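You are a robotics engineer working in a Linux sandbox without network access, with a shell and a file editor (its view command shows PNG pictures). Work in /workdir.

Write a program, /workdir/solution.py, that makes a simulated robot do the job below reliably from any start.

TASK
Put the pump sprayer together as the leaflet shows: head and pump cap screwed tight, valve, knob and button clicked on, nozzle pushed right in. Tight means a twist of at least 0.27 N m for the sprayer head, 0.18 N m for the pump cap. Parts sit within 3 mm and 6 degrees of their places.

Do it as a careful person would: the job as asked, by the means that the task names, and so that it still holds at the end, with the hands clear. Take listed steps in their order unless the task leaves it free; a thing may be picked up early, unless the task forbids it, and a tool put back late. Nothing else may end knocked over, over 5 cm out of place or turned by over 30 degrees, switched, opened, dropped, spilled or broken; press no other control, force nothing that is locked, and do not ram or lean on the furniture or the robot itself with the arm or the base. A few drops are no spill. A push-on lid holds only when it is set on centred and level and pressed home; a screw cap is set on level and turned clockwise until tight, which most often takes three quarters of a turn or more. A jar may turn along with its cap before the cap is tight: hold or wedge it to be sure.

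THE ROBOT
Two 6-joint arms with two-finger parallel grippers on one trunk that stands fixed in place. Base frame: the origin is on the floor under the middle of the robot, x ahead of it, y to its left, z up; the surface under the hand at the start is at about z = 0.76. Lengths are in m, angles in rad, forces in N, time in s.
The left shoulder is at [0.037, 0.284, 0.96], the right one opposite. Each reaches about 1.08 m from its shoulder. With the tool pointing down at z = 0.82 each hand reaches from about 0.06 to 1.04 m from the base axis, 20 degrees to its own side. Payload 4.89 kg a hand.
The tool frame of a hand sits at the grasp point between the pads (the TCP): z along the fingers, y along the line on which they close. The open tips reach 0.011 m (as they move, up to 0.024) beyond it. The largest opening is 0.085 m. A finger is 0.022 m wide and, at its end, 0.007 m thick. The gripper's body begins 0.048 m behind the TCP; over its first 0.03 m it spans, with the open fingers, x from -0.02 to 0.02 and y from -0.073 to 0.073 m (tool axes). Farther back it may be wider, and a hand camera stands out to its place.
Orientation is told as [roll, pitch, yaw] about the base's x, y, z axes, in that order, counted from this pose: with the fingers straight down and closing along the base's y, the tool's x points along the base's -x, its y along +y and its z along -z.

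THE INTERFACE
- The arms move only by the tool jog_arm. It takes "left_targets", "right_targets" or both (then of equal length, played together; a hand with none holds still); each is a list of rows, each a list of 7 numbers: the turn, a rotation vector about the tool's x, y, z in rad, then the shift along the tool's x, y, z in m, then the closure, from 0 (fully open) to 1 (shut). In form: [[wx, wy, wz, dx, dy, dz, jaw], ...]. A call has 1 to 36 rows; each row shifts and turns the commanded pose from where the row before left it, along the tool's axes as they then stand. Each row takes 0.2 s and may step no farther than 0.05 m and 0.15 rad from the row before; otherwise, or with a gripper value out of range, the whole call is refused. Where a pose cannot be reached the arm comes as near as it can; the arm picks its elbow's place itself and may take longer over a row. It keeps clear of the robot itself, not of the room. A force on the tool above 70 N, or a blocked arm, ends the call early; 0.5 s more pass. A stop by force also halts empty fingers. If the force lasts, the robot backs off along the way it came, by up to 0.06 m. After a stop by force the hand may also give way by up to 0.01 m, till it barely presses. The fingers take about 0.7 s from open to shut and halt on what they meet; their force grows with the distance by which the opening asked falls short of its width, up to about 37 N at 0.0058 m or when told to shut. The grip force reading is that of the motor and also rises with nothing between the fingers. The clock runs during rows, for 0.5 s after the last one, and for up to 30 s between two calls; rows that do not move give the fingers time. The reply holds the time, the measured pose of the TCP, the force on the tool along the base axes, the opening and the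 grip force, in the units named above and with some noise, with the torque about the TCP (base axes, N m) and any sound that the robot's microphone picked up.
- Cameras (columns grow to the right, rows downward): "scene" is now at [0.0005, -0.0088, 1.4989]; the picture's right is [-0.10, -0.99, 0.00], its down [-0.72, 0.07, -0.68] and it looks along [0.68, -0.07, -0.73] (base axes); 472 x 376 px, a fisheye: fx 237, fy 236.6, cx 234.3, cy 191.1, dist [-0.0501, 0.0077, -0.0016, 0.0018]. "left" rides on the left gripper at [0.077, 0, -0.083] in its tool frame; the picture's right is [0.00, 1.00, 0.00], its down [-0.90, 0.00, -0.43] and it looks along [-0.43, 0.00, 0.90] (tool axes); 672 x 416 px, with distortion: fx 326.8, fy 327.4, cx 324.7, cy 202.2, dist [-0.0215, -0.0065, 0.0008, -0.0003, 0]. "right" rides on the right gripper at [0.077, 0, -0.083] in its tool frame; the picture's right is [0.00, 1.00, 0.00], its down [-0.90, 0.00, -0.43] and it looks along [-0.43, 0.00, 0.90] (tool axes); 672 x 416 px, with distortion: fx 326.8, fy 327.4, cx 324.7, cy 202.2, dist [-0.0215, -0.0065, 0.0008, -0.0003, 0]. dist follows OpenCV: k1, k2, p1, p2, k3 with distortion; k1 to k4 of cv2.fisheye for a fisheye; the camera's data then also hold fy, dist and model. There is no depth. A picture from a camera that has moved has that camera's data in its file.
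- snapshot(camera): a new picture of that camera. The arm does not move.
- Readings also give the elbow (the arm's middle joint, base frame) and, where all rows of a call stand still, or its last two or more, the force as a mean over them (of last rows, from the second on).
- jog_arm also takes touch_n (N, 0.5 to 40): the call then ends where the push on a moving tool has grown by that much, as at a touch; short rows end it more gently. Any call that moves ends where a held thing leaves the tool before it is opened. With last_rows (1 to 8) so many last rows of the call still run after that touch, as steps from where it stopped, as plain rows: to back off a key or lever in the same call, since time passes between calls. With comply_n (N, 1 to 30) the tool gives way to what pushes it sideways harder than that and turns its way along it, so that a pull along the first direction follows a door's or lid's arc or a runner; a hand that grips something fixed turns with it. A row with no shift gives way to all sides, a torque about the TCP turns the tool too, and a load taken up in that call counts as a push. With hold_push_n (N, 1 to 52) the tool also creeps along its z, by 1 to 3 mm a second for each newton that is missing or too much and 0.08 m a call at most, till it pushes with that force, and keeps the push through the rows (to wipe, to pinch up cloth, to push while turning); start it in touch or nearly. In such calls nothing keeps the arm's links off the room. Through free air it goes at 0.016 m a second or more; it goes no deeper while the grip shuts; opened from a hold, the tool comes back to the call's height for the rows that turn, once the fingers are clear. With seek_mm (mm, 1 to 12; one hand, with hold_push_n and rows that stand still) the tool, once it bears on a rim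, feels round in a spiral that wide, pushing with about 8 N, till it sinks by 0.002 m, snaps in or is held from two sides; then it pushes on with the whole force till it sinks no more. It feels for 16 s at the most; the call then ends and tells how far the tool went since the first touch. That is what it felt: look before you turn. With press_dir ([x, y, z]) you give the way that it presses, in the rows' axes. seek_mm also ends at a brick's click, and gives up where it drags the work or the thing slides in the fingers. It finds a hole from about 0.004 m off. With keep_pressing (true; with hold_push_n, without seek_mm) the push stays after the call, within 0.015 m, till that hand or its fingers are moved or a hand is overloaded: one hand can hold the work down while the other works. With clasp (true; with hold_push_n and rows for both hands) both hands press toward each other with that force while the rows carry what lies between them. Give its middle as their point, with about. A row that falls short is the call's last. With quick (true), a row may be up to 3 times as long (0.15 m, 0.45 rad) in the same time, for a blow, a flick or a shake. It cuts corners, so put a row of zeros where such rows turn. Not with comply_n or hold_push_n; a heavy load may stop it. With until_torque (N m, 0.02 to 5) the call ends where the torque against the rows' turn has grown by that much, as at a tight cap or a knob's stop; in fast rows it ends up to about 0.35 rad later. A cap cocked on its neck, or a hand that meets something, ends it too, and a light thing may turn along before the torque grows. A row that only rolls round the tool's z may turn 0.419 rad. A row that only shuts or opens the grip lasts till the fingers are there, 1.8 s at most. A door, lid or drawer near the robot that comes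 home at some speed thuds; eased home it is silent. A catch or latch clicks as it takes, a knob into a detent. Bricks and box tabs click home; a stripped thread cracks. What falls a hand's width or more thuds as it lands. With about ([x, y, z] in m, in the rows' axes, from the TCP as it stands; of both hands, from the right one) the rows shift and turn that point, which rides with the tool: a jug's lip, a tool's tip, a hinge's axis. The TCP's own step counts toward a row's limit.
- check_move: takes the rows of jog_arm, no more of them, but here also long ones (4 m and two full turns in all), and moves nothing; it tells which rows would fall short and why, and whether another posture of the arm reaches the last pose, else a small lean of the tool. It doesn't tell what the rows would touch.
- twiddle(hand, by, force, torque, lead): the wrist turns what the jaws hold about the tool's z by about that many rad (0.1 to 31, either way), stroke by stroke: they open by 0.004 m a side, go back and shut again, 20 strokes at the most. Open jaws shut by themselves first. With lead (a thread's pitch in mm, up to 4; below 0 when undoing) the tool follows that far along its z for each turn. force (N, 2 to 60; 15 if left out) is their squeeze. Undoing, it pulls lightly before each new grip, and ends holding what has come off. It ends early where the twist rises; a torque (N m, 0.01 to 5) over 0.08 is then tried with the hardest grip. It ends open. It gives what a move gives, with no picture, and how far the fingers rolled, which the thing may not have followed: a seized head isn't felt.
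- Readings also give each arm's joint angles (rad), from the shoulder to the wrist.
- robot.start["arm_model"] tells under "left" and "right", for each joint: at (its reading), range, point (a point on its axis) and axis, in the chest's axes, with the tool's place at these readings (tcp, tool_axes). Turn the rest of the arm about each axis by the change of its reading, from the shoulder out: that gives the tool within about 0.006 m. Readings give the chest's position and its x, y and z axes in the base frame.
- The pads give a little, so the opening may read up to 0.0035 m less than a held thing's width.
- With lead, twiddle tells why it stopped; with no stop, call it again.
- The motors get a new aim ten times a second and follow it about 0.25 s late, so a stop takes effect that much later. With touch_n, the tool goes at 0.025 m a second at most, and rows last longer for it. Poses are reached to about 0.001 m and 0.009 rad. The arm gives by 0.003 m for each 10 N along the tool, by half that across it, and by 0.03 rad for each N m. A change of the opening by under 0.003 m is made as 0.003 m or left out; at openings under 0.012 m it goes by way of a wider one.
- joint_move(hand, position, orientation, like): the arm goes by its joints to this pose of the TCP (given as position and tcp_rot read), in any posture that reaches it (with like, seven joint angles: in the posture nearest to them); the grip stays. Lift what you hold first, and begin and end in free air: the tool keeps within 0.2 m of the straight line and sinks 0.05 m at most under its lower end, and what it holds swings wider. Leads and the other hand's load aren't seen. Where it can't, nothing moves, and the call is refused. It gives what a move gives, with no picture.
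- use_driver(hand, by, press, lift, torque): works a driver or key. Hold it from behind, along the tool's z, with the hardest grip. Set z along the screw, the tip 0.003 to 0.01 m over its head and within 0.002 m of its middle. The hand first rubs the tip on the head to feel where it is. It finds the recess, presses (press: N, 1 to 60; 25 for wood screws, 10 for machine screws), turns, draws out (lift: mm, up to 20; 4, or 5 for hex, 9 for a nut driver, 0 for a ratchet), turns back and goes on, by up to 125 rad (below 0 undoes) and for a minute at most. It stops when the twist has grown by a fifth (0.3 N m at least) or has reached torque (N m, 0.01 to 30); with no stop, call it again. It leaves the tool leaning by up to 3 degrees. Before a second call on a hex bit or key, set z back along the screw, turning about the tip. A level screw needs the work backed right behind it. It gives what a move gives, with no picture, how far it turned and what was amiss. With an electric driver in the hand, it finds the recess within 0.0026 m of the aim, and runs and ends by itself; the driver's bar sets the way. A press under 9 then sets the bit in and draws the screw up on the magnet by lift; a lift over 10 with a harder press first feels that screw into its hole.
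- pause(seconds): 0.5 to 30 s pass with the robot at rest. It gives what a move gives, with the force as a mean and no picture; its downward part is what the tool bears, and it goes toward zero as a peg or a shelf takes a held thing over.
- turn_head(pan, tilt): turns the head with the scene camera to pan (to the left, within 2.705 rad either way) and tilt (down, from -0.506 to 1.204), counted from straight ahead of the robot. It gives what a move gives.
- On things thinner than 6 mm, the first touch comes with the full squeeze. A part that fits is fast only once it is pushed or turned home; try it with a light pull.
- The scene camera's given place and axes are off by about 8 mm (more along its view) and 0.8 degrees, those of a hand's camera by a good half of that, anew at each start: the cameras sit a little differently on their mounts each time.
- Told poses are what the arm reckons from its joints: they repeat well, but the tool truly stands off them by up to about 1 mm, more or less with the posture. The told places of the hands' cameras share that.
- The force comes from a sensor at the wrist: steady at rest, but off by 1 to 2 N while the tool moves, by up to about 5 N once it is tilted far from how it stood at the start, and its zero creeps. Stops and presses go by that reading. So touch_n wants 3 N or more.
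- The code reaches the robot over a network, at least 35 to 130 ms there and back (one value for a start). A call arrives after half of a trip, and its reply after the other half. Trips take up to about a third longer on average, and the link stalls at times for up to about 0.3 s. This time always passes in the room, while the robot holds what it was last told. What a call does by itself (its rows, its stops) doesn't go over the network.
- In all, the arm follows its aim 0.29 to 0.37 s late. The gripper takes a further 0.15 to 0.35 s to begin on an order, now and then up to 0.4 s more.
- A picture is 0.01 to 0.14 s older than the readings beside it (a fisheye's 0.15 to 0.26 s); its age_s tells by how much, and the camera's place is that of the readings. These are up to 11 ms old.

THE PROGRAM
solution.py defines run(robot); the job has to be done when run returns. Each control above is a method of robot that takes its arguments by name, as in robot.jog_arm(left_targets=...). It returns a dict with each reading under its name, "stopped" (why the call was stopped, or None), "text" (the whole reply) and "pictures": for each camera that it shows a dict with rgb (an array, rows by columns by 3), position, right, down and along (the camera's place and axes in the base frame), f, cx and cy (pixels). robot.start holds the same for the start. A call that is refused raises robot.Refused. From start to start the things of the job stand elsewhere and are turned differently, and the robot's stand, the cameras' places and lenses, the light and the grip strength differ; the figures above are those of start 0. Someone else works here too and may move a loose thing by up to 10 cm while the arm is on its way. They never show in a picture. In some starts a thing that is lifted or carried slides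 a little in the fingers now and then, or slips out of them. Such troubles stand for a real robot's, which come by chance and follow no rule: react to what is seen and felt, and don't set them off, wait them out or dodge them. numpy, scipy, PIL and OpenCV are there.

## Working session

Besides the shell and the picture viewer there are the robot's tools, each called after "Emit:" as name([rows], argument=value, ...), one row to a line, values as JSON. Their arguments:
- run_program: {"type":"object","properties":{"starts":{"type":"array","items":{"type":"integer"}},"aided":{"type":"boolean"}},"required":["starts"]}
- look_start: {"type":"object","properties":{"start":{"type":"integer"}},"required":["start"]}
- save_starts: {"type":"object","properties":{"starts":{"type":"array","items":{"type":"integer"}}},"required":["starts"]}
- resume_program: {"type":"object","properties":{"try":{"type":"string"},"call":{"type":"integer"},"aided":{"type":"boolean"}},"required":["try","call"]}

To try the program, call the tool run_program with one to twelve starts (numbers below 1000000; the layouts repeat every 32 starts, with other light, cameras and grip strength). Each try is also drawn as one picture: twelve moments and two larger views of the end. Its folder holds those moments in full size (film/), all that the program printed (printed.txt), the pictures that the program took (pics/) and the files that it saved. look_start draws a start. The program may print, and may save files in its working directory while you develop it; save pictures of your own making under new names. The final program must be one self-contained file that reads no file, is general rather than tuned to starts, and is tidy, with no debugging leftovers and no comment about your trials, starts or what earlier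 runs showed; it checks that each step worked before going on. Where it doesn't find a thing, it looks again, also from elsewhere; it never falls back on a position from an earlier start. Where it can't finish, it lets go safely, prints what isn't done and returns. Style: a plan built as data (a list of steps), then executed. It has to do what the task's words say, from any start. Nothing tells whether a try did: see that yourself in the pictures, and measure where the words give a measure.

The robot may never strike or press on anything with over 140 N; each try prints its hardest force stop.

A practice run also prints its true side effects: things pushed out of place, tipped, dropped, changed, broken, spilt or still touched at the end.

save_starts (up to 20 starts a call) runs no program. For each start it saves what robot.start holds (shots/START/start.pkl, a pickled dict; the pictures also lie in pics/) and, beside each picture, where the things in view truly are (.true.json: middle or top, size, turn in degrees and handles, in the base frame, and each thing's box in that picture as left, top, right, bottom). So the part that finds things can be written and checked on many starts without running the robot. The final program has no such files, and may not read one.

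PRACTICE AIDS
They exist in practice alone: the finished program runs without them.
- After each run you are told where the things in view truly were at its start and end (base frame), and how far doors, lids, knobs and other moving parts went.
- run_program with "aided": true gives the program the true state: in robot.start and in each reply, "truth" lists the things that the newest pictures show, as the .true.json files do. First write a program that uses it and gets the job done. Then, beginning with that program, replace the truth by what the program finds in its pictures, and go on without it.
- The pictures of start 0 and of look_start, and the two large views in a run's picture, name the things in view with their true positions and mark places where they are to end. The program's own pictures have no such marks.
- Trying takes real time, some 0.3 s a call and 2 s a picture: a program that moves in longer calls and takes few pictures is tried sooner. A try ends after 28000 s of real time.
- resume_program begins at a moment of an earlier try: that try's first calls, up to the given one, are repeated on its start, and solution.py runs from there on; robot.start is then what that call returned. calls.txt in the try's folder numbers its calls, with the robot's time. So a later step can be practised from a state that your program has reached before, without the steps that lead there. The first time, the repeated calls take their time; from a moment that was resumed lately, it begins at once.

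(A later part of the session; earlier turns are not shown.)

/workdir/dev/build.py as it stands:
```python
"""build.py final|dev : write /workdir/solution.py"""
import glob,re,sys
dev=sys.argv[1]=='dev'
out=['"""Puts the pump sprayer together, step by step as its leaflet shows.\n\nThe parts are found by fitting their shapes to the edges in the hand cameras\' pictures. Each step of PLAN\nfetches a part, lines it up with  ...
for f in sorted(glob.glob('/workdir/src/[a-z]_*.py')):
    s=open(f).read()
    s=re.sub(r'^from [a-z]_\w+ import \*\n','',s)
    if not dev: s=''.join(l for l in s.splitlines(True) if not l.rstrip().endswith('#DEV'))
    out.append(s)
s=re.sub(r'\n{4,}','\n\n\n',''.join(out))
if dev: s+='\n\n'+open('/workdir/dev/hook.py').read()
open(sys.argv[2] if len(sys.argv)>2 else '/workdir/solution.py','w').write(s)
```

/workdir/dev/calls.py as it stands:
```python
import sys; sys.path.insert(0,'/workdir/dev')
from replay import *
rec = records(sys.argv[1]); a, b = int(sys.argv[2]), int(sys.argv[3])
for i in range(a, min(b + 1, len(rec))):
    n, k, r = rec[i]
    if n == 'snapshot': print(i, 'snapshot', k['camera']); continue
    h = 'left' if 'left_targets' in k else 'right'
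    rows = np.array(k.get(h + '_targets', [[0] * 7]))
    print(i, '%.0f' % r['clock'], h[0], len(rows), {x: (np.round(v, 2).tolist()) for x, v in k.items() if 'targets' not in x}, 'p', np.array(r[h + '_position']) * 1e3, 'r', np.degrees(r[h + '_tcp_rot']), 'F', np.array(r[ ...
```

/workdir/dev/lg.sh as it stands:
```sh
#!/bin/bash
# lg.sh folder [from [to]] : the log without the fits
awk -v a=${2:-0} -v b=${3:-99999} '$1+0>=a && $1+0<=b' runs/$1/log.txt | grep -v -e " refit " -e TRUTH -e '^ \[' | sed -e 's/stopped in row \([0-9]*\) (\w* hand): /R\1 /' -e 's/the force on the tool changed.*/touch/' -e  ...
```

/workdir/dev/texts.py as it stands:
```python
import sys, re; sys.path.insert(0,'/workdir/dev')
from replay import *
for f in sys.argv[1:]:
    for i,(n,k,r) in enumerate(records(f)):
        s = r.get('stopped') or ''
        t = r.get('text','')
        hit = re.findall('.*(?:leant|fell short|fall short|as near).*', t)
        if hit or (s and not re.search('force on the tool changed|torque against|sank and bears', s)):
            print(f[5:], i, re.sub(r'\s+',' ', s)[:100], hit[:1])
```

```bash
cd /workdir/dev; S=$(ls /tmp/found*.pkl | sed 's/[^0-9]//g' | sort -n | tr '\n' ' '); echo $S; A=$(echo $S | cut -d' ' -f1-13); B=$(echo $S | cut -d' ' -f14-); export OMP_NUM_THREADS=1 OPENBLAS_NUM_THREADS=1; (timeout 560 python t_plan.py $A > /tmp/pa.txt 2>&1 &  timeout 560 python t_plan.py $B > /tmp/pb.txt 2>&1; wait); cat /tmp/pa.txt /tmp/pb.txt | cut -c1-260
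```

```text
32 33 34 35 36 37 38 39 40 41 42 43 44 45 46 47 48 49 50 52 53 56 58 59 62 63
32 | val r w16+18 b75 c2.9 | hea r w59+18 b75 c2.7 | bar l w32+18 b75 c1.7 s12 | rod l w8+18 b0 c0.8 | cap r w43+18 b0 c0.8 | kno r w42+18 b0 c1.0 | but l w19+18 b0 c1.7 | noz l w16+18 b45 c2.7  13s
33 | val l w16+18 b75 c2.5 | hea r w59+18 b75 c2.6 | bar l w32+12 b60 c2.5 s6 | rod l w8+18 b0 c0.7 | cap l w43+18 b0 c1.0 | kno r w42+18 b15 c1.1 | but l w19+18 b15 c2.0 | noz l w16+18 b45 c2.7  11s
34 | val r w16+7 b90 c4.2 | hea r w59+18 b75 c2.4 | bar r w32+18 b75 c1.9 s12 | rod l w8+18 b15 c0.8 | cap r w43+18 b0 c0.8 | kno r w42+18 b0 c1.0 | but r w19+18 b30 c2.3 | noz l w16+18 b45 c2.7  17s
35 | val NONE 0s [[96] NONE8s] | hea r w59+18 b75 c2.3 | bar l w24+18 b60 c2.9 s38 | rod l w8+18 b0 c0.8 | cap r w43+18 b0 c0.9 | kno r w42+18 b0 c1.1 | but l w19+18 b0 c1.7 | noz l w16+18 b45 c2.7  28s
36 | val NONE 2s [[96] l w16+18 b90 c2.3 8s] | hea r w54+18 b0 c0.8 | bar l w32+18 b75 c2.1 s12 | rod l w8+18 b0 c0.8 | cap r w43+18 b0 c0.9 | kno r w42+18 b0 c1.1 | but l w19+18 b15 c2.0 | noz l w16+18 b45 c2.7  22s
37 | val l w16+18 b90 c3.5 | hea r w59+18 b75 c2.4 | bar l w24+18 b90 c2.2 s28 | rod l w8+18 b15 c0.7 | cap l w43+18 b0 c1.0 | kno r w42+18 b15 c1.2 | but l w19+18 b0 c1.5 | noz l w16+18 b45 c2.7  13s
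38 | val NONE 1s [[96] r w16+18 b90 c2.3 4s] | hea r w59+18 b75 c2.4 | bar NONE 7s [[96] l w24+18 b105 c1.7 s1 20s] | rod l w8+18 b0 c0.7 | cap r w43+18 b0 c0.9 | kno r w42+18 b0 c1.1 | but l w19+18 b0 c1.6 | noz l w16+18 b45 c2.7  40s
39 | val r w16+18 b60 c3.1 | hea r w59+18 b75 c2.5 | bar l w32+18 b75 c1.8 s12 | rod l w8+18 b0 c0.7 | cap r w43+18 b0 c0.9 | kno r w42+18 b0 c1.1 | but l w19+18 b15 c2.1 | noz l w16+18 b45 c2.7  11s
40 | val r w16+18 b75 c2.6 | hea r w59+18 b75 c2.4 | bar l w32+18 b75 c1.9 s12 | rod l w8+18 b15 c0.8 | cap r w43+18 b0 c0.8 | kno r w42+18 b0 c1.0 | but l w19+18 b0 c1.7 | noz l w16+18 b45 c2.7  15s
41 | val l w16+18 b75 c2.6 | hea r w59+18 b75 c2.3 | bar l w24+18 b90 c2.2 s28 | rod l w8+18 b15 c0.8 | cap r w43+18 b0 c1.0 | kno r w42+18 b15 c1.1 | but l w19+18 b15 c2.3 | noz l w16+18 b45 c2.7  18s
42 | val r w16+18 b60 c3.2 | hea r w59+18 b75 c2.5 | bar l w32+18 b75 c1.9 s12 | rod l w8+18 b30 c1.0 | cap r w43+18 b15 c1.0 | kno r w42+18 b15 c1.1 | but r w19+18 b15 c2.2 | noz l w16+18 b45 c2.7  15s
43 | val l w16+12 b75 c2.7 | hea r w59+18 b75 c2.3 | bar l w32+18 b75 c1.8 s12 X | rod l w8+18 b0 c0.8 | cap r w43+18 b0 c0.8 | kno r w42+18 b0 c1.0 | but l w19+18 b0 c1.7 | noz l w16+18 b45 c2.7  10s
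44 | val l w16+12 b75 c2.9 | hea r w59+18 b75 c2.8 | bar l w32+18 b75 c1.9 s12 | rod l w8+18 b0 c0.8 | cap r w43+18 b0 c0.9 | kno r w42+18 b15 c1.1 | but l w19+18 b0 c1.6 | noz l w16+18 b45 c2.7  14s
45 | val l w16+18 b75 c2.6 | hea r w54+18 b0 c0.9 | bar l w32+18 b90 c1.9 s12 | rod l w8+18 b0 c0.7 | cap r w43+18 b0 c1.0 | kno r w42+18 b15 c1.2 | but l w19+18 b30 c1.8 | noz l w16+18 b45 c2.7  10s
46 | val r w16+18 b75 c2.7 | hea r w54+18 b15 c1.0 | bar l w32+12 b60 c4.3 s12 | rod l w8+18 b15 c0.7 | cap l w43+18 b0 c1.0 | kno r w42+18 b15 c1.1 | but r w19+18 b75 c2.6 | noz l w16+18 b45 c2.7  9s
47 | val r w16+18 b75 c2.7 | hea r w54+18 b15 c0.9 | bar l w32+18 b75 c1.8 s12 | rod l w8+18 b0 c0.8 | cap r w43+18 b0 c0.9 | kno r w42+18 b0 c1.1 | but l w19+18 b15 c1.9 | noz l w16+18 b45 c2.7  12s
48 | val l w16+18 b45 c3.7 | hea r w59+18 b75 c2.4 | bar r w32+18 b75 c1.9 s12 | rod l w8+18 b0 c0.8 | cap r w43+18 b0 c0.8 | kno r w42+18 b45 c1.5 | but l w19+18 b15 c2.1 | noz l w16+18 b45 c2.7  13s
49 | val NONE 2s [[96] NONE6s] | hea r w54+18 b30 c1.1 | bar l w24+12 b90 c2.5 s28 | rod l w8+18 b15 c0.8 | cap r w43+18 b15 c1.1 | kno r w42+18 b15 c1.2 | but l w19+18 b15 c2.5 | noz l w16+18 b45 c2.7  21s
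50 | val NONE 1s [[96] l w16+18 b105 c2.5 6s] | hea r w54+18 b0 c0.8 | bar l w32+18 b75 c2.0 s12 | rod l w8+18 b0 c0.8 | cap r w43+18 b0 c0.8 | kno r w42+18 b0 c1.0 | but l w19+18 b0 c1.6 | noz l w16+18 b45 c2.7  22s
52 | val NONE 1s [[96] l w16+18 b90 c2.7 5s] | hea r w54+18 b0 c0.8 | bar r w32+18 b75 c1.9 s12 | rod l w8+18 b0 c0.8 | cap r w43+18 b0 c1.0 | kno r w42+18 b0 c1.0 | but l w19+18 b0 c1.6 | noz l w16+18 b45 c2.7  20s
53 | val r w16+18 b90 c2.9 | hea r w59+18 b75 c2.7 | bar r w32+18 b75 c1.9 s12 | rod l w8+18 b30 c1.0 | cap r w43+18 b0 c0.8 | kno r w42+18 b15 c1.0 | but r w19+18 b15 c2.1 | noz l w16+18 b45 c2.7  18s
56 | val l w16+18 b75 c2.5 | hea r w59+18 b75 c2.3 | bar l w24+18 b90 c2.0 s28 | rod l w8+18 b15 c0.8 | cap r w43+18 b0 c0.9 | kno r w42+18 b15 c1.1 | but r w19+18 b30 c2.2 | noz l w16+18 b45 c2.7  13s
58 | val NONE 1s [[96] l w16+12 b90 c3.1 7s] | hea r w59+18 b75 c2.5 | bar l w32+18 b75 c1.9 s12 | rod l w8+18 b15 c0.7 | cap l w43+18 b0 c1.1 | kno r w42+18 b15 c1.2 | but l w19+18 b15 c2.1 | noz l w16+18 b45 c2.7  22s
59 | val NONE 0s [[96] l w16+7 b135 c5.1 X 4s] | hea r w59+18 b75 c2.6 | bar l w32+18 b75 c1.9 s12 | rod l w8+18 b15 c0.7 | cap l w43+18 b0 c1.0 | kno r w42+18 b15 c1.2 | but l w19+18 b15 c2.2 | noz l w16+18 b45 c2.7  17s
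62 | val l w16+18 b75 c2.4 | hea r w59+18 b75 c2.3 | bar l w32+18 b75 c1.7 s12 | rod l w8+18 b0 c0.8 | cap r w43+18 b0 c0.9 | kno r w42+18 b0 c1.1 | but r w19+18 b30 c2.5 X | noz l w16+18 b45 c2.7  11s
63 | val r w16+18 b75 c2.7 | hea r w59+18 b75 c2.3 | bar r w32+18 b75 c2.1 s12 | rod l w8+18 b0 c0.8 | cap r w43+18 b0 c0.8 | kno r w42+18 b0 c1.1 | but l w19+18 b15 c2.3 | noz l w16+18 b45 c2.7  25s
```

```bash
cd /workdir; python dev/build.py dev
```

```text
(no output)
```

Emit:
run_program(starts=[33,35,36,37,38,43,45,46,47,49,52,59], aided=true)

```text
start 33: the program ran to its end; ended at 427 s after 152 calls; force stops 4, the hardest at 86 N; side effects: sprayer head is still touched; picture: runs/027_start33/film.png
truly, at the start (base frame, m): pump barrel middle [0.703, -0.021, 0.78], turned -49.0 degrees; piston rod middle [0.695, 0.41, 0.835], turned -90.0 degrees; spray nozzle middle [0.584, 0.382, 0.786], turned 180.0 degrees; relief valve middle [0.666, 0.242, 0.776], turned 83.0 degrees; sprayer head middle [0.719, -0.193, 0.794], turned -115.0 degrees; pump cap middle [0.631, -0.016, 0.78], turned 57.0 degrees; pump knob middle [0.612, -0.207, 0.783], turned 150.0 degrees; thumb button middle [0.668, 0.368, 0.775], turned -58.0 degrees; sprayer leaflet middle [0.913, -0.249, 0.893], turned -89.0 degrees; sprayer tank middle [0.68, 0.1, 0.84], turned -90.0 degrees; sprayer board middle [0.635, 0.1, 0.816], turned -90.0 degrees
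truly, at the end (base frame, m): pump barrel middle [0.703, -0.021, 0.78], turned -49.0 degrees; piston rod middle [0.695, 0.41, 0.835], turned -90.0 degrees; spray nozzle middle [0.583, 0.382, 0.786], turned -178.0 degrees; relief valve middle [0.625, 0.161, 0.9], turned -45.0 degrees; sprayer head middle [0.591, 0.184, 0.925], turned -134.0 degrees; pump cap middle [0.631, -0.016, 0.78], turned 57.0 degrees; pump knob middle [0.612, -0.207, 0.783], turned 150.0 degrees; thumb button middle [0.668, 0.368, 0.775], turned -58.0 degrees; sprayer tank middle [0.579, 0.17, 0.857], turned 54.0 degrees; sprayer board middle [0.635, 0.1, 0.816], turned -90.0 degrees; sprayer leaflet middle [0.913, -0.249, 0.893], turned -89.0 degrees; microfibre cloth middle [0.928, 0.149, 0.775], its own corners [[0.872, 0.212, 0.768], [0.869, 0.203, 0.774], [0.861, 0.201, 0.78], [0.877, 0.212, 0.785]], 28% lying open; tray middle [0.964, 0.115, 0.772], turned -90.0 degrees
truly, parts that move: trigger turns from 0 (shut) to 22 (open) degrees: -0 at the start, -0 to -0 on the way, -0 at the end
screw the head tight: the head does not go on
screw the head tight: the head does not go on
screw the head tight: the head does not go on
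screw the head tight: the left arm did not arrive: stopped in row 14 (left hand): the force on the tool passed its limit at 85 N (the readings are from after the stop); the commanded pose is now the measured one
screw the head tight: the left arm did not arrive: stopped in row 4 (left hand): the force on the tool passed its limit at 86 N (the readings are from after the stop); the commanded pose is now the measured one
screw the head tight: the left arm did not arrive: stopped in row 3 (left hand): the force on the tool passed its limit at 86 N (the readings are from after the stop); the commanded pose is now the measured one
Stopped: gave up after 6 attempts
The hands are not clear: the left arm did not arrive: stopped in row 3 (left hand): the force on the tool passed its limit at 86 N (the readings are from after the stop); the commanded pose is now the measured one
Not done: screw the head tight; put the barrel in; put the rod in; screw the pump cap tight; click the knob on; click the button on; push the nozzle right in

start 35: the program ran to its end; ended at 617 s after 220 calls; force stops 4, the hardest at 130 N; side effects: sprayer head is still touched; picture: runs/027_start35/film.png
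truly, at the start (base frame, m): pump barrel middle [0.612, 0.071, 0.784], turned -136.0 degrees; piston rod middle [0.645, 0.26, 0.835], turned -90.0 degrees; spray nozzle middle [0.534, 0.232, 0.786], turned 180.0 degrees; relief valve middle [0.59, 0.129, 0.776], turned 141.0 degrees; sprayer head middle [0.632, -0.355, 0.794], turned 145.0 degrees; pump cap middle [0.525, -0.146, 0.78], turned 119.0 degrees; pump knob middle [0.51, -0.258, 0.783], turned -2.0 degrees; thumb button middle [0.563, 0.167, 0.775], turned 29.0 degrees; sprayer tank middle [0.63, -0.05, 0.84], turned -90.0 degrees; sprayer board middle [0.585, -0.05, 0.816], turned -90.0 degrees; sprayer leaflet middle [0.88, -0.413, 0.893], turned -93.0 degrees
truly, at the end (base frame, m): pump barrel middle [0.602, 0.023, 0.78], turned -87.0 degrees; spray nozzle middle [0.546, 0.204, 0.786], turned 179.0 degrees; relief valve middle [0.655, -0.32, 0.882], turned -2.0 degrees; sprayer head middle [0.621, -0.32, 0.926], turned -171.0 degrees; pump cap middle [0.546, -0.176, 0.78], turned 120.0 degrees; pump knob middle [0.517, -0.302, 0.784], turned -12.0 degrees; thumb button middle [0.577, 0.138, 0.775], turned 30.0 degrees; sprayer tank middle [0.602, -0.292, 0.865], turned 66.0 degrees; sprayer board middle [0.604, -0.079, 0.816], turned -89.0 degrees; sprayer leaflet middle [0.88, -0.413, 0.893], turned -93.0 degrees; microfibre cloth middle [0.878, -0.002, 0.775], its own corners [[0.822, 0.062, 0.768], [0.82, 0.052, 0.774], [0.812, 0.05, 0.78], [0.827, 0.062, 0.785]], 27% lying open; tray middle [0.914, -0.035, 0.772], turned -90.0 degrees
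truly, parts that move: trigger turns from 0 (shut) to 22 (open) degrees: -0 at the start, -0 to -0 on the way, -0 at the end
click the valve on: the valve is not where it was
screw the head tight: the head does not go on
screw the head tight: the head does not go on
screw the head tight: the head does not go on
screw the head tight: the right arm did not arrive: stopped in row 14 (right hand): the force on the tool passed its limit at 81 N (the readings are from after the stop); the commanded pose is now the measured one
screw the head tight: the right arm did not arrive: stopped in row 4 (right hand): the force on the tool passed its limit at 130 N (the readings are from after the stop); the commanded pose is now the measured one
screw the head tight: the right arm did not arrive: stopped in row 4 (right hand): the force on the tool passed its limit at 96 N (the readings are from after the stop); the commanded pose is now the measured one
Stopped: gave up after 6 attempts
The hands are not clear: the right arm did not arrive: stopped in row 4 (right hand): the force on the tool passed its limit at 109 N (the readings are from after the stop); the commanded pose is now the measured one
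Not done: screw the head tight; put the barrel in; put the rod in; screw the pump cap tight; click the knob on; click the button on; push the nozzle right in

start 36: the program ran to its end; ended at 947 s after 398 calls; force stops 0; side effects: none; picture: runs/027_start36/film.png
truly, at the start (base frame, m): pump barrel middle [0.638, 0.123, 0.78], turned 98.0 degrees; piston rod middle [0.745, 0.31, 0.835], turned -90.0 degrees; spray nozzle middle [0.633, 0.282, 0.786], turned -180.0 degrees; relief valve middle [0.688, 0.171, 0.776], turned -74.0 degrees; sprayer head middle [0.74, -0.222, 0.815], turned -90.0 degrees; pump cap middle [0.589, -0.14, 0.78], turned 7.0 degrees; pump knob middle [0.647, -0.281, 0.783], turned 61.0 degrees; thumb button middle [0.601, 0.174, 0.775], turned -139.0 degrees; sprayer tank middle [0.73, 0.0, 0.84], turned -90.0 degrees; sprayer board middle [0.685, 0.0, 0.816], turned -90.0 degrees
truly, at the end (base frame, m): piston rod middle [0.731, 0.0, 0.93], turned -116.0 degrees; spray nozzle middle [0.73, 0.062, 0.925], turned -179.0 degrees; relief valve middle [0.691, -0.001, 0.888], turned -111.0 degrees; sprayer head middle [0.731, -0.012, 0.902], turned -89.0 degrees; pump cap middle [0.731, 0.0, 0.952], turned 19.0 degrees; pump knob middle [0.731, 0.0, 1.001], turned 78.0 degrees; thumb button middle [0.731, -0.055, 0.943], turned -47.0 degrees
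truly, parts that move: trigger turns from 0 (shut) to 22 (open) degrees: -0 at the start, -0 to -0 on the way, -0 at the end
The sprayer is put together.

start 37: the program ran to its end; ended at 421 s after 155 calls; force stops 3, the hardest at 99 N; side effects: sprayer bottle tipped; picture: runs/027_start37/film.png
truly, at the start (base frame, m): pump barrel middle [0.689, 0.466, 0.78], turned 71.0 degrees; piston rod middle [0.795, 0.41, 0.835], turned -90.0 degrees; spray nozzle middle [0.683, 0.382, 0.786], turned -180.0 degrees; relief valve middle [0.666, 0.212, 0.776], turned -113.0 degrees; sprayer head middle [0.792, -0.211, 0.794], turned 73.0 degrees; pump cap middle [0.745, -0.068, 0.78], turned 97.0 degrees; pump knob middle [0.612, -0.118, 0.783], turned -62.0 degrees; thumb button middle [0.655, 0.28, 0.775], turned 77.0 degrees
truly, at the end (base frame, m): pump barrel middle [0.688, 0.466, 0.78], turned 71.0 degrees; spray nozzle middle [0.683, 0.382, 0.786], turned -178.0 degrees; sprayer head middle [0.612, -0.192, 0.796], turned 32.0 degrees; pump cap middle [0.74, -0.101, 0.78], turned 92.0 degrees; pump knob middle [0.598, -0.115, 0.777], turned -73.0 degrees; thumb button middle [0.655, 0.28, 0.775], turned 77.0 degrees
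truly, parts that move: trigger turns from 0 (shut) to 22 (open) degrees: -0 at the start, -0 to -0 on the way, -0 at the end
screw the head tight: the head does not go on
screw the head tight: the head does not go on
screw the head tight: the head does not go on
screw the head tight: the left arm did not arrive: stopped in row 7 (left hand): the force on the tool passed its limit at 70 N (the readings are from after the stop); the commanded pose is now the measured one
screw the head tight: the left arm did not arrive: stopped in row 6 (left hand): the force on the tool passed its limit at 99 N (the readings are from after the stop); the commanded pose is now the measured one
screw the head tight: the left arm did not arrive: stopped in row 6 (left hand): the force on the tool passed its limit at 78 N (the readings are from after the stop); the commanded pose is now the measured one
Stopped: gave up after 6 attempts
Not done: screw the head tight; put the barrel in; put the rod in; screw the pump cap tight; click the knob on; click the button on; push the nozzle right in

start 38: the program ran to its end; ended at 560 s after 206 calls; force stops 4, the hardest at 110 N; side effects: sprayer head is still touched; picture: runs/027_start38/film.png
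truly, at the start (base frame, m): pump barrel middle [0.747, 0.358, 0.781], turned 171.0 degrees; piston rod middle [0.695, 0.31, 0.835], turned -90.0 degrees; spray nozzle middle [0.584, 0.282, 0.786], turned 180.0 degrees; relief valve middle [0.646, 0.169, 0.776], turned -79.0 degrees; sprayer head middle [0.742, -0.219, 0.794], turned 101.0 degrees; pump cap middle [0.583, -0.101, 0.78], turned 113.0 degrees; pump knob middle [0.521, -0.206, 0.783], turned 152.0 degrees; thumb button middle [0.539, 0.244, 0.775], turned -175.0 degrees; sprayer tank middle [0.68, 0.0, 0.84], turned -90.0 degrees; sprayer board middle [0.635, 0.0, 0.816], turned -90.0 degrees; sprayer leaflet middle [0.952, -0.375, 0.893], turned -90.0 degrees
truly, at the end (base frame, m): pump barrel middle [0.748, 0.358, 0.781], turned 171.0 degrees; sprayer head middle [0.638, -0.284, 0.93], turned -177.0 degrees; pump cap middle [0.586, -0.103, 0.78], turned 113.0 degrees; pump knob middle [0.524, -0.208, 0.783], turned 152.0 degrees; sprayer tank middle [0.62, -0.278, 0.864], turned 134.0 degrees; sprayer board middle [0.638, -0.002, 0.816], turned -90.0 degrees; sprayer leaflet middle [0.952, -0.375, 0.893], turned -90.0 degrees; microfibre cloth middle [0.928, 0.049, 0.775], its own corners [[0.872, 0.112, 0.768], [0.869, 0.103, 0.774], [0.861, 0.101, 0.78], [0.877, 0.112, 0.785]], 28% lying open; tray middle [0.964, 0.015, 0.772], turned -90.0 degrees
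truly, parts that move: trigger turns from 0 (shut) to 22 (open) degrees: -0 at the start, -0 to -0 on the way, -0 at the end
screw the head tight: the head does not go on
screw the head tight: the head does not go on
screw the head tight: the head does not go on
screw the head tight: the right arm did not arrive: stopped in row 14 (right hand): the force on the tool passed its limit at 96 N (the readings are from after the stop); the commanded pose is now the measured one
screw the head tight: the right arm did not arrive: stopped in row 4 (right hand): the force on the tool passed its limit at 110 N (the readings are from after the stop); the commanded pose is now the measured one
screw the head tight: the right arm did not arrive: stopped in row 3 (right hand): the force on the tool passed its limit at 98 N (the readings are from after the stop); the commanded pose is now the measured one
Stopped: gave up after 6 attempts
The hands are not clear: the right arm did not arrive: stopped in row 3 (right hand): the force on the tool passed its limit at 101 N (the readings are from after the stop); the commanded pose is now the measured one
Not done: screw the head tight; put the barrel in; put the rod in; screw the pump cap tight; click the knob on; click the button on; push the nozzle right in

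start 43: the program ran to its end; ended at 418 s after 152 calls; force stops 4, the hardest at 110 N; side effects: sprayer head is still touched; picture: runs/027_start43/film.png
truly, at the start (base frame, m): pump barrel middle [0.693, 0.165, 0.781], turned 105.0 degrees; piston rod middle [0.645, 0.26, 0.835], turned -90.0 degrees; spray nozzle middle [0.534, 0.232, 0.786], turned 180.0 degrees; relief valve middle [0.585, 0.116, 0.776], turned 61.0 degrees; sprayer head middle [0.676, -0.356, 0.794], turned 86.0 degrees; pump cap middle [0.513, -0.247, 0.78], turned 5.0 degrees; pump knob middle [0.588, -0.344, 0.783], turned -68.0 degrees; thumb button middle [0.582, 0.203, 0.775], turned -78.0 degrees; sprayer leaflet middle [0.886, -0.417, 0.893], turned -93.0 degrees; sprayer tank middle [0.63, -0.05, 0.84], turned -90.0 degrees; sprayer board middle [0.585, -0.05, 0.816], turned -90.0 degrees
truly, at the end (base frame, m): pump barrel middle [0.693, 0.165, 0.781], turned 105.0 degrees; piston rod middle [0.645, 0.26, 0.835], turned -90.0 degrees; spray nozzle middle [0.534, 0.232, 0.786], turned -178.0 degrees; relief valve middle [0.626, -0.191, 0.887], turned -77.0 degrees; sprayer head middle [0.59, -0.169, 0.921], turned 171.0 degrees; pump cap middle [0.513, -0.247, 0.78], turned 5.0 degrees; pump knob middle [0.588, -0.344, 0.783], turned -68.0 degrees; thumb button middle [0.582, 0.203, 0.775], turned -78.0 degrees; sprayer tank middle [0.585, -0.158, 0.853], turned 52.0 degrees; sprayer board middle [0.585, -0.05, 0.816], turned -90.0 degrees; microfibre cloth middle [0.878, -0.001, 0.775], its own corners [[0.822, 0.062, 0.768], [0.819, 0.053, 0.774], [0.811, 0.051, 0.78], [0.827, 0.062, 0.785]], 28% lying open; sprayer leaflet middle [0.886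, -0.417, 0.893], turned -93.0 degrees; tray middle [0.913, -0.035, 0.772], turned -90.0 degrees
truly, parts that move: trigger turns from 0 (shut) to 22 (open) degrees: -0 at the start, -0 to -0 on the way, -0 at the end
screw the head tight: the head does not go on
screw the head tight: the head does not go on
screw the head tight: the head does not go on
screw the head tight: the right arm did not arrive: stopped in row 18 (right hand): the force on the tool passed its limit at 92 N (the readings are from after the stop); the commanded pose is now the measured one
screw the head tight: the right arm did not arrive: stopped in row 4 (right hand): the force on the tool passed its limit at 97 N (the readings are from after the stop); the commanded pose is now the measured one
screw the head tight: the right arm did not arrive: stopped in row 4 (right hand): the force on the tool passed its limit at 81 N (the readings are from after the stop); the commanded pose is now the measured one
Stopped: gave up after 6 attempts
The hands are not clear: the right arm did not arrive: stopped in row 4 (right hand): the force on the tool passed its limit at 110 N (the readings are from after the stop); the commanded pose is now the measured one
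Not done: screw the head tight; put the barrel in; put the rod in; screw the pump cap tight; click the knob on; click the button on; push the nozzle right in

start 45: the program ran to its end; ended at 874 s after 380 calls; force stops 0; side effects: none; picture: runs/027_start45/film.png
truly, at the start (base frame, m): pump barrel middle [0.586, 0.282, 0.78], turned 87.0 degrees; piston rod middle [0.745, 0.36, 0.835], turned -90.0 degrees; spray nozzle middle [0.633, 0.332, 0.786], turned -180.0 degrees; relief valve middle [0.666, 0.149, 0.776], turned -32.0 degrees; sprayer head middle [0.74, -0.172, 0.815], turned -90.0 degrees; pump cap middle [0.596, -0.073, 0.78], turned -114.0 degrees; pump knob middle [0.666, -0.133, 0.783], turned -151.0 degrees; thumb button middle [0.55, 0.216, 0.771], turned -55.0 degrees; sprayer tank middle [0.73, 0.05, 0.84], turned -90.0 degrees; sprayer board middle [0.685, 0.05, 0.816], turned -90.0 degrees
truly, at the end (base frame, m): piston rod middle [0.73, 0.049, 0.93], turned -120.0 degrees; spray nozzle middle [0.729, 0.112, 0.925], turned -180.0 degrees; relief valve middle [0.689, 0.05, 0.889], turned 155.0 degrees; sprayer head middle [0.729, 0.037, 0.902], turned -90.0 degrees; pump cap middle [0.729, 0.049, 0.952], turned -116.0 degrees; pump knob middle [0.73, 0.05, 1.001], turned -128.0 degrees; thumb button middle [0.729, -0.006, 0.943], turned -170.0 degrees
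truly, parts that move: trigger turns from 0 (shut) to 22 (open) degrees: -0 at the start, -0 to -0 on the way, -0 at the end
The sprayer is put together.

start 46: the program ran to its end; ended at 955 s after 412 calls; force stops 0; side effects: none; picture: runs/027_start46/film.png
truly, at the start (base frame, m): pump barrel middle [0.82, 0.177, 0.78], turned 124.0 degrees; piston rod middle [0.795, 0.36, 0.835], turned -90.0 degrees; spray nozzle middle [0.684, 0.332, 0.786], turned 180.0 degrees; relief valve middle [0.655, 0.153, 0.776], turned -109.0 degrees; sprayer head middle [0.767, -0.093, 0.79], turned -103.0 degrees; pump cap middle [0.677, -0.071, 0.78], turned 8.0 degrees; pump knob middle [0.726, -0.224, 0.783], turned -7.0 degrees; thumb button middle [0.602, 0.188, 0.769], turned 90.0 degrees; sprayer tank middle [0.78, 0.05, 0.84], turned -90.0 degrees; sprayer board middle [0.735, 0.05, 0.816], turned -90.0 degrees
truly, at the end (base frame, m): piston rod middle [0.781, 0.049, 0.93], turned -122.0 degrees; spray nozzle middle [0.779, 0.112, 0.925], turned -178.0 degrees; relief valve middle [0.741, 0.049, 0.889], turned 153.0 degrees; sprayer head middle [0.781, 0.037, 0.902], turned -89.0 degrees; pump cap middle [0.781, 0.049, 0.952], turned 2.0 degrees; pump knob middle [0.781, 0.049, 1.001], turned 20.0 degrees; thumb button middle [0.782, -0.006, 0.943], turned 5.0 degrees
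truly, parts that move: trigger turns from 0 (shut) to 22 (open) degrees: -0 at the start, -0 to -0 on the way, -0 at the end; nozzle turns from 0 (shut) to 90 (open) degrees: 0 at the start, 0 to 0 on the way, 0 at the end
screw the head tight: the head did not come up with the hand
The sprayer is put together.

start 47: the program ran to its end; ended at 868 s after 390 calls; force stops 0; side effects: none; picture: runs/027_start47/film.png
truly, at the start (base frame, m): pump barrel middle [0.463, 0.235, 0.78], turned 17.0 degrees; piston rod middle [0.645, 0.26, 0.835], turned -90.0 degrees; spray nozzle middle [0.534, 0.232, 0.786], turned 180.0 degrees; relief valve middle [0.604, 0.111, 0.776], turned -88.0 degrees; sprayer head middle [0.663, -0.214, 0.79], turned -75.0 degrees; pump cap middle [0.467, -0.162, 0.78], turned 121.0 degrees; pump knob middle [0.525, -0.266, 0.783], turned 176.0 degrees; thumb button middle [0.573, 0.203, 0.775], turned 161.0 degrees; sprayer tank middle [0.63, -0.05, 0.84], turned -90.0 degrees; sprayer leaflet middle [0.859, -0.411, 0.893], turned -89.0 degrees; sprayer board middle [0.585, -0.05, 0.816], turned -90.0 degrees
truly, at the end (base frame, m): piston rod middle [0.631, -0.05, 0.93], turned -121.0 degrees; spray nozzle middle [0.63, 0.013, 0.925], turned -180.0 degrees; relief valve middle [0.59, -0.05, 0.889], turned -155.0 degrees; sprayer head middle [0.631, -0.062, 0.902], turned -90.0 degrees; pump cap middle [0.631, -0.05, 0.952], turned 153.0 degrees; pump knob middle [0.631, -0.05, 1.001], turned -167.0 degrees; thumb button middle [0.631, -0.105, 0.943], turned 155.0 degrees
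truly, parts that move: trigger turns from 0 (shut) to 22 (open) degrees: -0 at the start, -0 to -0 on the way, -0 at the end; nozzle turns from 0 (shut) to 90 (open) degrees: 0 at the start, 0 to 0 on the way, 0 at the end
The sprayer is put together.

start 49: the program ran to its end; ended at 1137 s after 451 calls; force stops 0; side effects: none; picture: runs/027_start49/film.png
truly, at the start (base frame, m): pump barrel middle [0.699, 0.106, 0.78], turned 95.0 degrees; piston rod middle [0.845, 0.36, 0.835], turned -90.0 degrees; spray nozzle middle [0.734, 0.332, 0.786], turned 180.0 degrees; relief valve middle [0.825, 0.149, 0.776], turned -58.0 degrees; sprayer head middle [0.848, -0.104, 0.79], turned -60.0 degrees; pump cap middle [0.748, -0.049, 0.78], turned 85.0 degrees; pump knob middle [0.686, -0.242, 0.783], turned -17.0 degrees; thumb button middle [0.846, 0.307, 0.775], turned 56.0 degrees; sprayer tank middle [0.83, 0.05, 0.84], turned -90.0 degrees; sprayer board middle [0.785, 0.05, 0.816], turned -90.0 degrees; sprayer leaflet middle [1.04, -0.318, 0.893], turned -91.0 degrees
truly, at the end (base frame, m): piston rod middle [0.828, 0.05, 0.93], turned -106.0 degrees; spray nozzle middle [0.827, 0.113, 0.925], turned -179.0 degrees; relief valve middle [0.788, 0.05, 0.889], turned -171.0 degrees; sprayer head middle [0.828, 0.039, 0.902], turned -89.0 degrees; pump cap middle [0.828, 0.051, 0.952], turned 74.0 degrees; pump knob middle [0.828, 0.05, 1.001], turned 8.0 degrees; thumb button middle [0.829, -0.004, 0.943], turned 175.0 degrees
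truly, parts that move: trigger turns from 0 (shut) to 22 (open) degrees: -0 at the start, -0 to -0 on the way, -0 at the end
click the button on: the button has moved
The sprayer is put together.

start 52: the program ran to its end; ended at 735 s after 306 calls; force stops 0; side effects: none; picture: runs/027_start52/film.png
truly, at the start (base frame, m): pump barrel middle [0.583, -0.117, 0.78], turned -137.0 degrees; piston rod middle [0.695, 0.26, 0.835], turned -90.0 degrees; spray nozzle middle [0.584, 0.232, 0.786], turned 180.0 degrees; relief valve middle [0.552, 0.08, 0.776], turned -52.0 degrees; sprayer head middle [0.69, -0.272, 0.815], turned -90.0 degrees; pump cap middle [0.502, -0.147, 0.778], turned -64.0 degrees; pump knob middle [0.614, -0.348, 0.783], turned -84.0 degrees; thumb button middle [0.543, 0.124, 0.775], turned 162.0 degrees; sprayer tank middle [0.68, -0.05, 0.84], turned -90.0 degrees; sprayer board middle [0.635, -0.05, 0.816], turned -90.0 degrees; sprayer leaflet middle [0.919, -0.415, 0.893], turned -97.0 degrees
truly, at the end (base frame, m): pump barrel middle [0.629, -0.187, 0.78], turned 91.0 degrees; relief valve middle [0.64, -0.049, 0.889], turned -173.0 degrees; sprayer head middle [0.68, -0.062, 0.902], turned -90.0 degrees; pump cap middle [0.501, -0.147, 0.778], turned -64.0 degrees; pump knob middle [0.614, -0.348, 0.783], turned -84.0 degrees; thumb button middle [0.543, 0.124, 0.775], turned 162.0 degrees
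truly, parts that move: trigger turns from 0 (shut) to 22 (open) degrees: -0 at the start, -0 to -0 on the way, -0 at the end
put the barrel in: the barrel did not come up with the hand
put the barrel in: the barrel has shifted in the fingers
put the barrel in: the barrel has shifted in the fingers
put the barrel in: the barrel has shifted in the fingers
put the barrel in: the barrel has shifted in the fingers
put the barrel in: the barrel has shifted in the fingers
Stopped: gave up after 6 attempts
Not done: put the barrel in; put the rod in; screw the pump cap tight; click the knob on; click the button on; push the nozzle right in

start 59: the program ran to its end; ended at 458 s after 165 calls; force stops 4, the hardest at 208 N; side effects: sprayer head is still touched; picture: runs/027_start59/film.png
truly, at the start (base frame, m): pump barrel middle [0.639, 0.372, 0.78], turned -47.0 degrees; piston rod middle [0.795, 0.36, 0.835], turned -90.0 degrees; spray nozzle middle [0.684, 0.332, 0.786], turned 180.0 degrees; relief valve middle [0.77, 0.184, 0.776], turned -105.0 degrees; sprayer head middle [0.8, -0.063, 0.795], turned -21.0 degrees; pump cap middle [0.617, -0.029, 0.78], turned -30.0 degrees; pump knob middle [0.656, -0.122, 0.783], turned -122.0 degrees; thumb button middle [0.723, 0.253, 0.775], turned 180.0 degrees; sprayer tank middle [0.78, 0.05, 0.84], turned -90.0 degrees; sprayer board middle [0.735, 0.05, 0.816], turned -90.0 degrees
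truly, at the end (base frame, m): pump barrel middle [0.639, 0.371, 0.78], turned -47.0 degrees; spray nozzle middle [0.684, 0.332, 0.786], turned -178.0 degrees; sprayer head middle [0.731, -0.139, 0.917], turned -92.0 degrees; pump cap middle [0.617, -0.029, 0.78], turned -30.0 degrees; pump knob middle [0.656, -0.122, 0.783], turned -122.0 degrees; thumb button middle [0.723, 0.253, 0.775], turned 180.0 degrees; sprayer tank middle [0.759, -0.099, 0.867], turned 118.0 degrees; sprayer board middle [0.735, 0.05, 0.816], turned -90.0 degrees; sprayer leaflet middle [1.025, -0.315, 0.893], turned -91.0 degrees; microfibre cloth middle [1.028, 0.099, 0.775], its own corners [[0.972, 0.162, 0.768], [0.969, 0.153, 0.774], [0.961, 0.151, 0.78], [0.977, 0.162, 0.785]], 28% lying open; tray middle [1.064, 0.065, 0.772], turned -90.0 degrees
truly, parts that move: trigger turns from 0 (shut) to 22 (open) degrees: -0 at the start, -0 to -0 on the way, -0 at the end; nozzle turns from 0 (shut) to 90 (open) degrees: 0 at the start, 0 to 0 on the way, 0 at the end
screw the head tight: the head does not go on
screw the head tight: the head does not go on
screw the head tight: the head does not go on
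screw the head tight: the left arm did not arrive: stopped in row 11 (left hand): the force on the tool passed its limit at 83 N (the readings are from after the stop); the commanded pose is now the measured one
screw the head tight: the left arm did not arrive: stopped in row 4 (left hand): the force on the tool passed its limit at 89 N (the readings are from after the stop); the commanded pose is now the measured one
screw the head tight: the left arm did not arrive: stopped in row 4 (left hand): the force on the tool passed its limit at 208 N (the readings are from after the stop); the commanded pose is now the measured one
Stopped: gave up after 6 attempts
The hands are not clear: the left arm did not arrive: stopped in row 2 (left hand): the force on the tool passed its limit at 80 N (the readings are from after the stop); the commanded pose is now the measured one
Not done: screw the head tight; put the barrel in; put the rod in; screw the pump cap tight; click the knob on; click the button on; push the nozzle right in
```

```bash
cd /workdir; dev/lg.sh 027_start33 60 140; python dev/texts.py runs/027_* | cut -c1-150 | head -40
```

```text
 63 170 lies head [ 728.2 -185.7 796.5] tilt 90.2
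 63 170 grasp head right w 59+18 slant 75 cost 2.63 short 8 1
 67 185 gripped head gap 57.3 [ 0.2 -0.3 0.8] [-0.6 -0.3 0.5] [0.6 1.1 2.6] None
 69 187 in hand head [-0. 6.9 2. 0.1 0.8 0.1]
 71 196 in hand head [ 7.9 -10. 8.4 -0.5 -0.9 -0.6]
 77 205 measure head [ 3.7 13. -5.7 -1.4 0.6 0.6] [ 0.6 1.3 -0.2 -0.2 -0.1 0.2]
 79 209 set on head [8.8 0.6 0.3] goal 7.5 [ 1.6 -1.7 1.2] R3 touch
 85 218 inspect head [8.4 0.2 0.3]
 90 231 lies head [681.4 99.8 905.6] tilt 0.3
 90 231 grasp head left w 54+18 slant 0 cost 0.98 short 8 1
 94 245 gripped head gap 54.0 [0.1 0.2 0.2] [0.5 0.5 0.6] [0.1 0.3 0.4] None
 96 248 in hand head [ -0.4 -19. -9.5 0.2 0.1 -0.2]
 98 255 in hand head [-0.1 2.9 -0.8 -0. -0.3 0.2]
 104 266 measure head [-2. 20.4 8.2 -0.1 0.1 0.9] [-0.1 -1.9 -0.9 -0.8 -0.4 0.7]
 106 269 set on head [19.8 0.1 0.1] goal 7.5 [ 0.3 -0.1 -1.8] R2 touch
 107 286 seek head pan, tilt: [0.049, 0.901] None
 108 287 set on head [19.7 2.8 0.3] goal 7.5 [-1.2 -0.4 0.5] R2 touch
 109 305 seek head pan, tilt: [0.049, 0.901] None
 110 306 set on head [19.6 3.4 0.2] goal 7.5 [-1.2 -1.2 1.6] R2 touch
 110 306 TROUBLE head the head does not go on | R2 touch
 113 309 in hand head [-2.8 -7.1 -6. 0.2 -0.1 -0.5]
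 115 311 in hand head [ 3.5 -7.2 -2.4 0.1 0. -0.5]
 121 317 measure head [-4.8 13.6 1.4 -0.3 0.2 0.9] [ 0.1 -0.2 -0.2 -0.6 -0.8 1.3]
 123 320 set on head [18.9 0.4 0.3] goal 7.5 [-0.1 -0.7 -1.8] R2 touch
 124 338 seek head pan, tilt: [0.049, 0.901] None
 125 339 set on head [17.6 3.4 1. ] goal 7.5 [0.1 0. 0.3] R2 touch
 126 356 seek head pan, tilt: [0.049, 0.901] None
 127 358 set on head [16.8 6.5 2.5] goal 7.5 [-0.4 -3.2 0.1] R2 touch
 127 358 TROUBLE head the head does not go on | R2 touch
 130 361 in hand head [ 0.1 5.6 -3.3 0.2 0.2 -0.4]
 132 363 in hand head [-2.1 2.1 0.1 -0.1 -0.5 -0.3]
 138 371 measure head [1.8 4.3 3. 0.1 0.1 0.5] [ 0.2 1.2 2.5 0.6 -0.9 0.6]
 140 374 set on head [17.9 0.5 0.3] goal 7.5 [ 0. -0.2 -2.2] R2 touch
027_start33 147 stopped in row 14 (left hand): the force on the tool passed its limit at 85 N (the readings are from []
027_start33 149 stopped in row 4 (left hand): the force on the tool passed its limit at 86 N (the readings are from  []
027_start33 151 stopped in row 3 (left hand): the force on the tool passed its limit at 86 N (the readings are from  []
027_start33 152 stopped in row 3 (left hand): the force on the tool passed its limit at 86 N (the readings are from  []
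027_start35 215 stopped in row 14 (right hand): the force on the tool passed its limit at 81 N (the readings are fro []
027_start35 217 stopped in row 4 (right hand): the force on the tool passed its limit at 130 N (the readings are fro []
027_start35 219 stopped in row 4 (right hand): the force on the tool passed its limit at 96 N (the readings are from []
027_start35 220 stopped in row 4 (right hand): the force on the tool passed its limit at 109 N (the readings are fro []
027_start37 145 stopped in row 7 (left hand): the force on the tool passed its limit at 70 N (the readings are from  []
027_start37 147 stopped in row 6 (left hand): the force on the tool passed its limit at 99 N (the readings are from  []
027_start37 149 stopped in row 6 (left hand): the force on the tool passed its limit at 78 N (the readings are from  []
027_start38 201 stopped in row 14 (right hand): the force on the tool passed its limit at 96 N (the readings are fro []
027_start38 203 stopped in row 4 (right hand): the force on the tool passed its limit at 110 N (the readings are fro []
027_start38 205 stopped in row 3 (right hand): the force on the tool passed its limit at 98 N (the readings are from []
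027_start38 206 stopped in row 3 (right hand): the force on the tool passed its limit at 101 N (the readings are fro []
027_start43 147 stopped in row 18 (right hand): the force on the tool passed its limit at 92 N (the readings are fro []
027_start43 149 stopped in row 4 (right hand): the force on the tool passed its limit at 97 N (the readings are from []
027_start43 151 stopped in row 4 (right hand): the force on the tool passed its limit at 81 N (the readings are from []
027_start43 152 stopped in row 4 (right hand): the force on the tool passed its limit at 110 N (the readings are fro []
027_start46 68 stopped in row 3 (right hand): the held thing left the tool; the commanded pose is now the measured  []
027_start46 69 stopped in row 2 (right hand): the held thing left the tool; the commanded pose is now the measured  []
027_start52 169 stopped in row 3 (right hand): the held thing left the tool; the commanded pose is now the measured  []
027_start59 159 stopped in row 11 (left hand): the force on the tool passed its limit at 83 N (the readings are from []
027_start59 161 stopped in row 4 (left hand): the force on the tool passed its limit at 89 N (the readings are from  []
027_start59 163 stopped in row 4 (left hand): the force on the tool passed its limit at 208 N (the readings are from []
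027_start59 165 stopped in row 2 (left hand): the force on the tool passed its limit at 80 N (the readings are from  []
```

```bash
cd /workdir; python dev/calls.py runs/027_start33 91 97 | cut -c1-200; sed -n '92,97p' runs/027_start33/calls.txt | cut -c1-150; cat > solution.py <<'E'
import numpy as np
def run(robot):
    def tell(tag):
        r = robot.pause(seconds=0.6); f = r['left_mean force']; T = r['left_ft_torque']; p = r['left_position']
        t = robot.snapshot(camera='scene').get('truth', []) + robot.snapshot(camera='left').get('truth', [])
        t = {x['name']: (x.get('centre'), x.get('yaw')) for x in t if x['name'] in ('sprayer tank', 'sprayer head')}
        print(tag, 'z', p[2], 'F', f, 'T', T[2], t, [l for l in r['text'].split('\n') if 'heard' in l])
    tell('start')
    for k in range(7):
        robot.jog_arm(left_targets=[[0, 0, 0, 0, 0, -0.002, 1]] * 2); tell('up %d' % k)
        robot.jog_arm(left_targets=[[0, 0, 0, 0, 0, 0.002, 1]] * 2)
        r = robot.jog_arm(left_targets=[[0, 0, -0.05, 0, 0, -0.00003, 1]] * 2); print(r['stopped'], r['left_ft_torque'], [l for l in r['text'].split('\n') if 'heard' in l])
E
```

```text
91 239 l 16 {} p [681.7  99.5 992. ] r [   0.3   -0.2 -115.6] F [-0.1  0.1 -0.4] T [-0.01, 0.0, -0.02] gap 72.5  
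92 snapshot left
93 243 l 8 {'touch_n': 8} p [682.1 100.6 942.6] r [   0.4   -0.2 -115.5] F [ 0.4 -0.1  0. ] T [0.02, 0.07, 0.0] gap 72.5  
94 245 l 3 {} p [681.9 100.7 942.8] r [   0.4   -0.2 -115.5] F [0.1 0.3 0.4] T [-0.04, 0.06, 0.0] gap 54.0  
95 248 l 5 {'touch_n': 15} p [681.6  99.9 987.4] r [   0.4   -0.2 -115.5] F [ 0.3 -0.6 -3. ] T [0.07, 0.05, -0.01] gap 54.0  
96 snapshot left
97 255 l 26 {} p [682.2 100.  979.8] r [ 0.5  1.  48.4] F [-0.1 -0.3 -1.9] T [0.06, 0.0, 0.02] gap 54.0  
92 239.2 s snapshot
93 242.6 s jog_arm
94 244.9 s jog_arm
95 247.6 s jog_arm
96 247.8 s snapshot
97 254.9 s jog_arm
```

Emit:
resume_program(try="027_start33", call=94, aided=true)

```text
start 33: the program ran to its end; ended at 282 s after 45 calls; force stops 0; side effects: sprayer head is still touched; picture: runs/028_start33/film.png
truly, at the start (base frame, m): pump barrel middle [0.703, -0.021, 0.78], turned -49.0 degrees; piston rod middle [0.695, 0.41, 0.835], turned -90.0 degrees; spray nozzle middle [0.584, 0.382, 0.786], turned 180.0 degrees; relief valve middle [0.666, 0.242, 0.776], turned 83.0 degrees; sprayer head middle [0.719, -0.193, 0.794], turned -115.0 degrees; pump cap middle [0.631, -0.016, 0.78], turned 57.0 degrees; pump knob middle [0.612, -0.207, 0.783], turned 150.0 degrees; thumb button middle [0.668, 0.368, 0.775], turned -58.0 degrees; sprayer leaflet middle [0.913, -0.249, 0.893], turned -89.0 degrees; sprayer tank middle [0.68, 0.1, 0.84], turned -90.0 degrees; sprayer board middle [0.635, 0.1, 0.816], turned -90.0 degrees
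truly, at the end (base frame, m): pump barrel middle [0.703, -0.021, 0.78], turned -49.0 degrees; spray nozzle middle [0.584, 0.382, 0.786], turned -178.0 degrees; sprayer head middle [0.673, 0.107, 0.91], turned 137.0 degrees; pump cap middle [0.631, -0.016, 0.78], turned 57.0 degrees; pump knob middle [0.612, -0.207, 0.783], turned 150.0 degrees; sprayer tank middle [0.681, 0.099, 0.841], turned -90.0 degrees; sprayer board middle [0.635, 0.1, 0.816], turned -90.0 degrees; microfibre cloth middle [0.928, 0.149, 0.775], its own corners [[0.872, 0.212, 0.768], [0.869, 0.203, 0.774], [0.861, 0.201, 0.78], [0.877, 0.212, 0.785]], 28% lying open; tray middle [0.964, 0.115, 0.772], turned -90.0 degrees; sprayer leaflet middle [0.913, -0.249, 0.893], turned -89.0 degrees
start z 0.9429 F [0.0, 0.22, 0.36] T -0.01 {'sprayer head': ([0.68, 0.111, 0.91], 98.0), 'sprayer tank': ([0.681, 0.1, 0.841], -90.0)} []
up 0 z 0.9458 F [0.35, -0.47, -2.54] T -0.01 {'sprayer head': ([0.68, 0.111, 0.913], 98.0), 'sprayer tank': ([0.681, 0.1, 0.843], -90.0)} []
None [0.12, 0.03, -0.86] []
up 1 z 0.9462 F [-0.59, -0.69, -1.15] T -0.01 {'sprayer head': ([0.678, 0.111, 0.913], 103.0), 'sprayer tank': ([0.68, 0.1, 0.841], -89.0)} []
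None [0.08, -0.12, 0.0] []
up 2 z 0.9466 F [-0.39, -0.4, -1.35] T -0.02 {'sprayer head': ([0.677, 0.111, 0.914], 109.0), 'sprayer tank': ([0.68, 0.1, 0.84], -90.0)} []
None [0.11, -0.06, -0.02] []
up 3 z 0.9464 F [-0.31, 0.06, -1.9] T -0.01 {'sprayer head': ([0.676, 0.11, 0.913], 114.0), 'sprayer tank': ([0.681, 0.099, 0.84], -90.0)} []
None [0.17, -0.08, -0.02] []
up 4 z 0.9463 F [0.0, -0.55, -1.31] T -0.02 {'sprayer head': ([0.675, 0.11, 0.913], 120.0), 'sprayer tank': ([0.681, 0.099, 0.84], -90.0)} []
None [0.09, -0.1, -0.01] []
up 5 z 0.9461 F [-0.12, -0.39, -0.69] T -0.02 {'sprayer head': ([0.674, 0.109, 0.913], 126.0), 'sprayer tank': ([0.681, 0.099, 0.84], -90.0)} []
None [0.1, -0.07, -0.02] []
up 6 z 0.9463 F [-0.02, 0.19, -1.71] T -0.01 {'sprayer head': ([0.674, 0.108, 0.913], 132.0), 'sprayer tank': ([0.681, 0.099, 0.84], -90.0)} []
None [0.07, -0.11, -0.02] []
```

```bash
cd /workdir; cat > solution.py <<'E'
import numpy as np
def run(robot):
    def tell(tag):
        r = robot.pause(seconds=0.6); f = r['left_mean force']; T = r['left_ft_torque']; p = r['left_position']
        t = robot.snapshot(camera='scene').get('truth', [])
        t = {x['name'][-4:]: (x.get('centre')[2], x.get('yaw')) for x in t if x['name'] in ('sprayer tank', 'sprayer head')}
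        print(tag, 'z', p[2], 'yaw', r['left_tcp_rot'][2], 'F', f[2], 'T', T[2], t, [l for l in r['text'].split('\n') if 'heard' in l])
    tell('start')
    robot.jog_arm(left_targets=[[0, 0, 0, 0, 0, -0.002, 1]] * 2); tell('up')
    for k in range(10):
        r = robot.jog_arm(left_targets=[[0, 0, -0.015, 0, 0, 0, 1]]); print(r['stopped'], r['left_ft_torque'][2], end=' '); tell('turn %d' % k)
E
```

```text
(no output)
```

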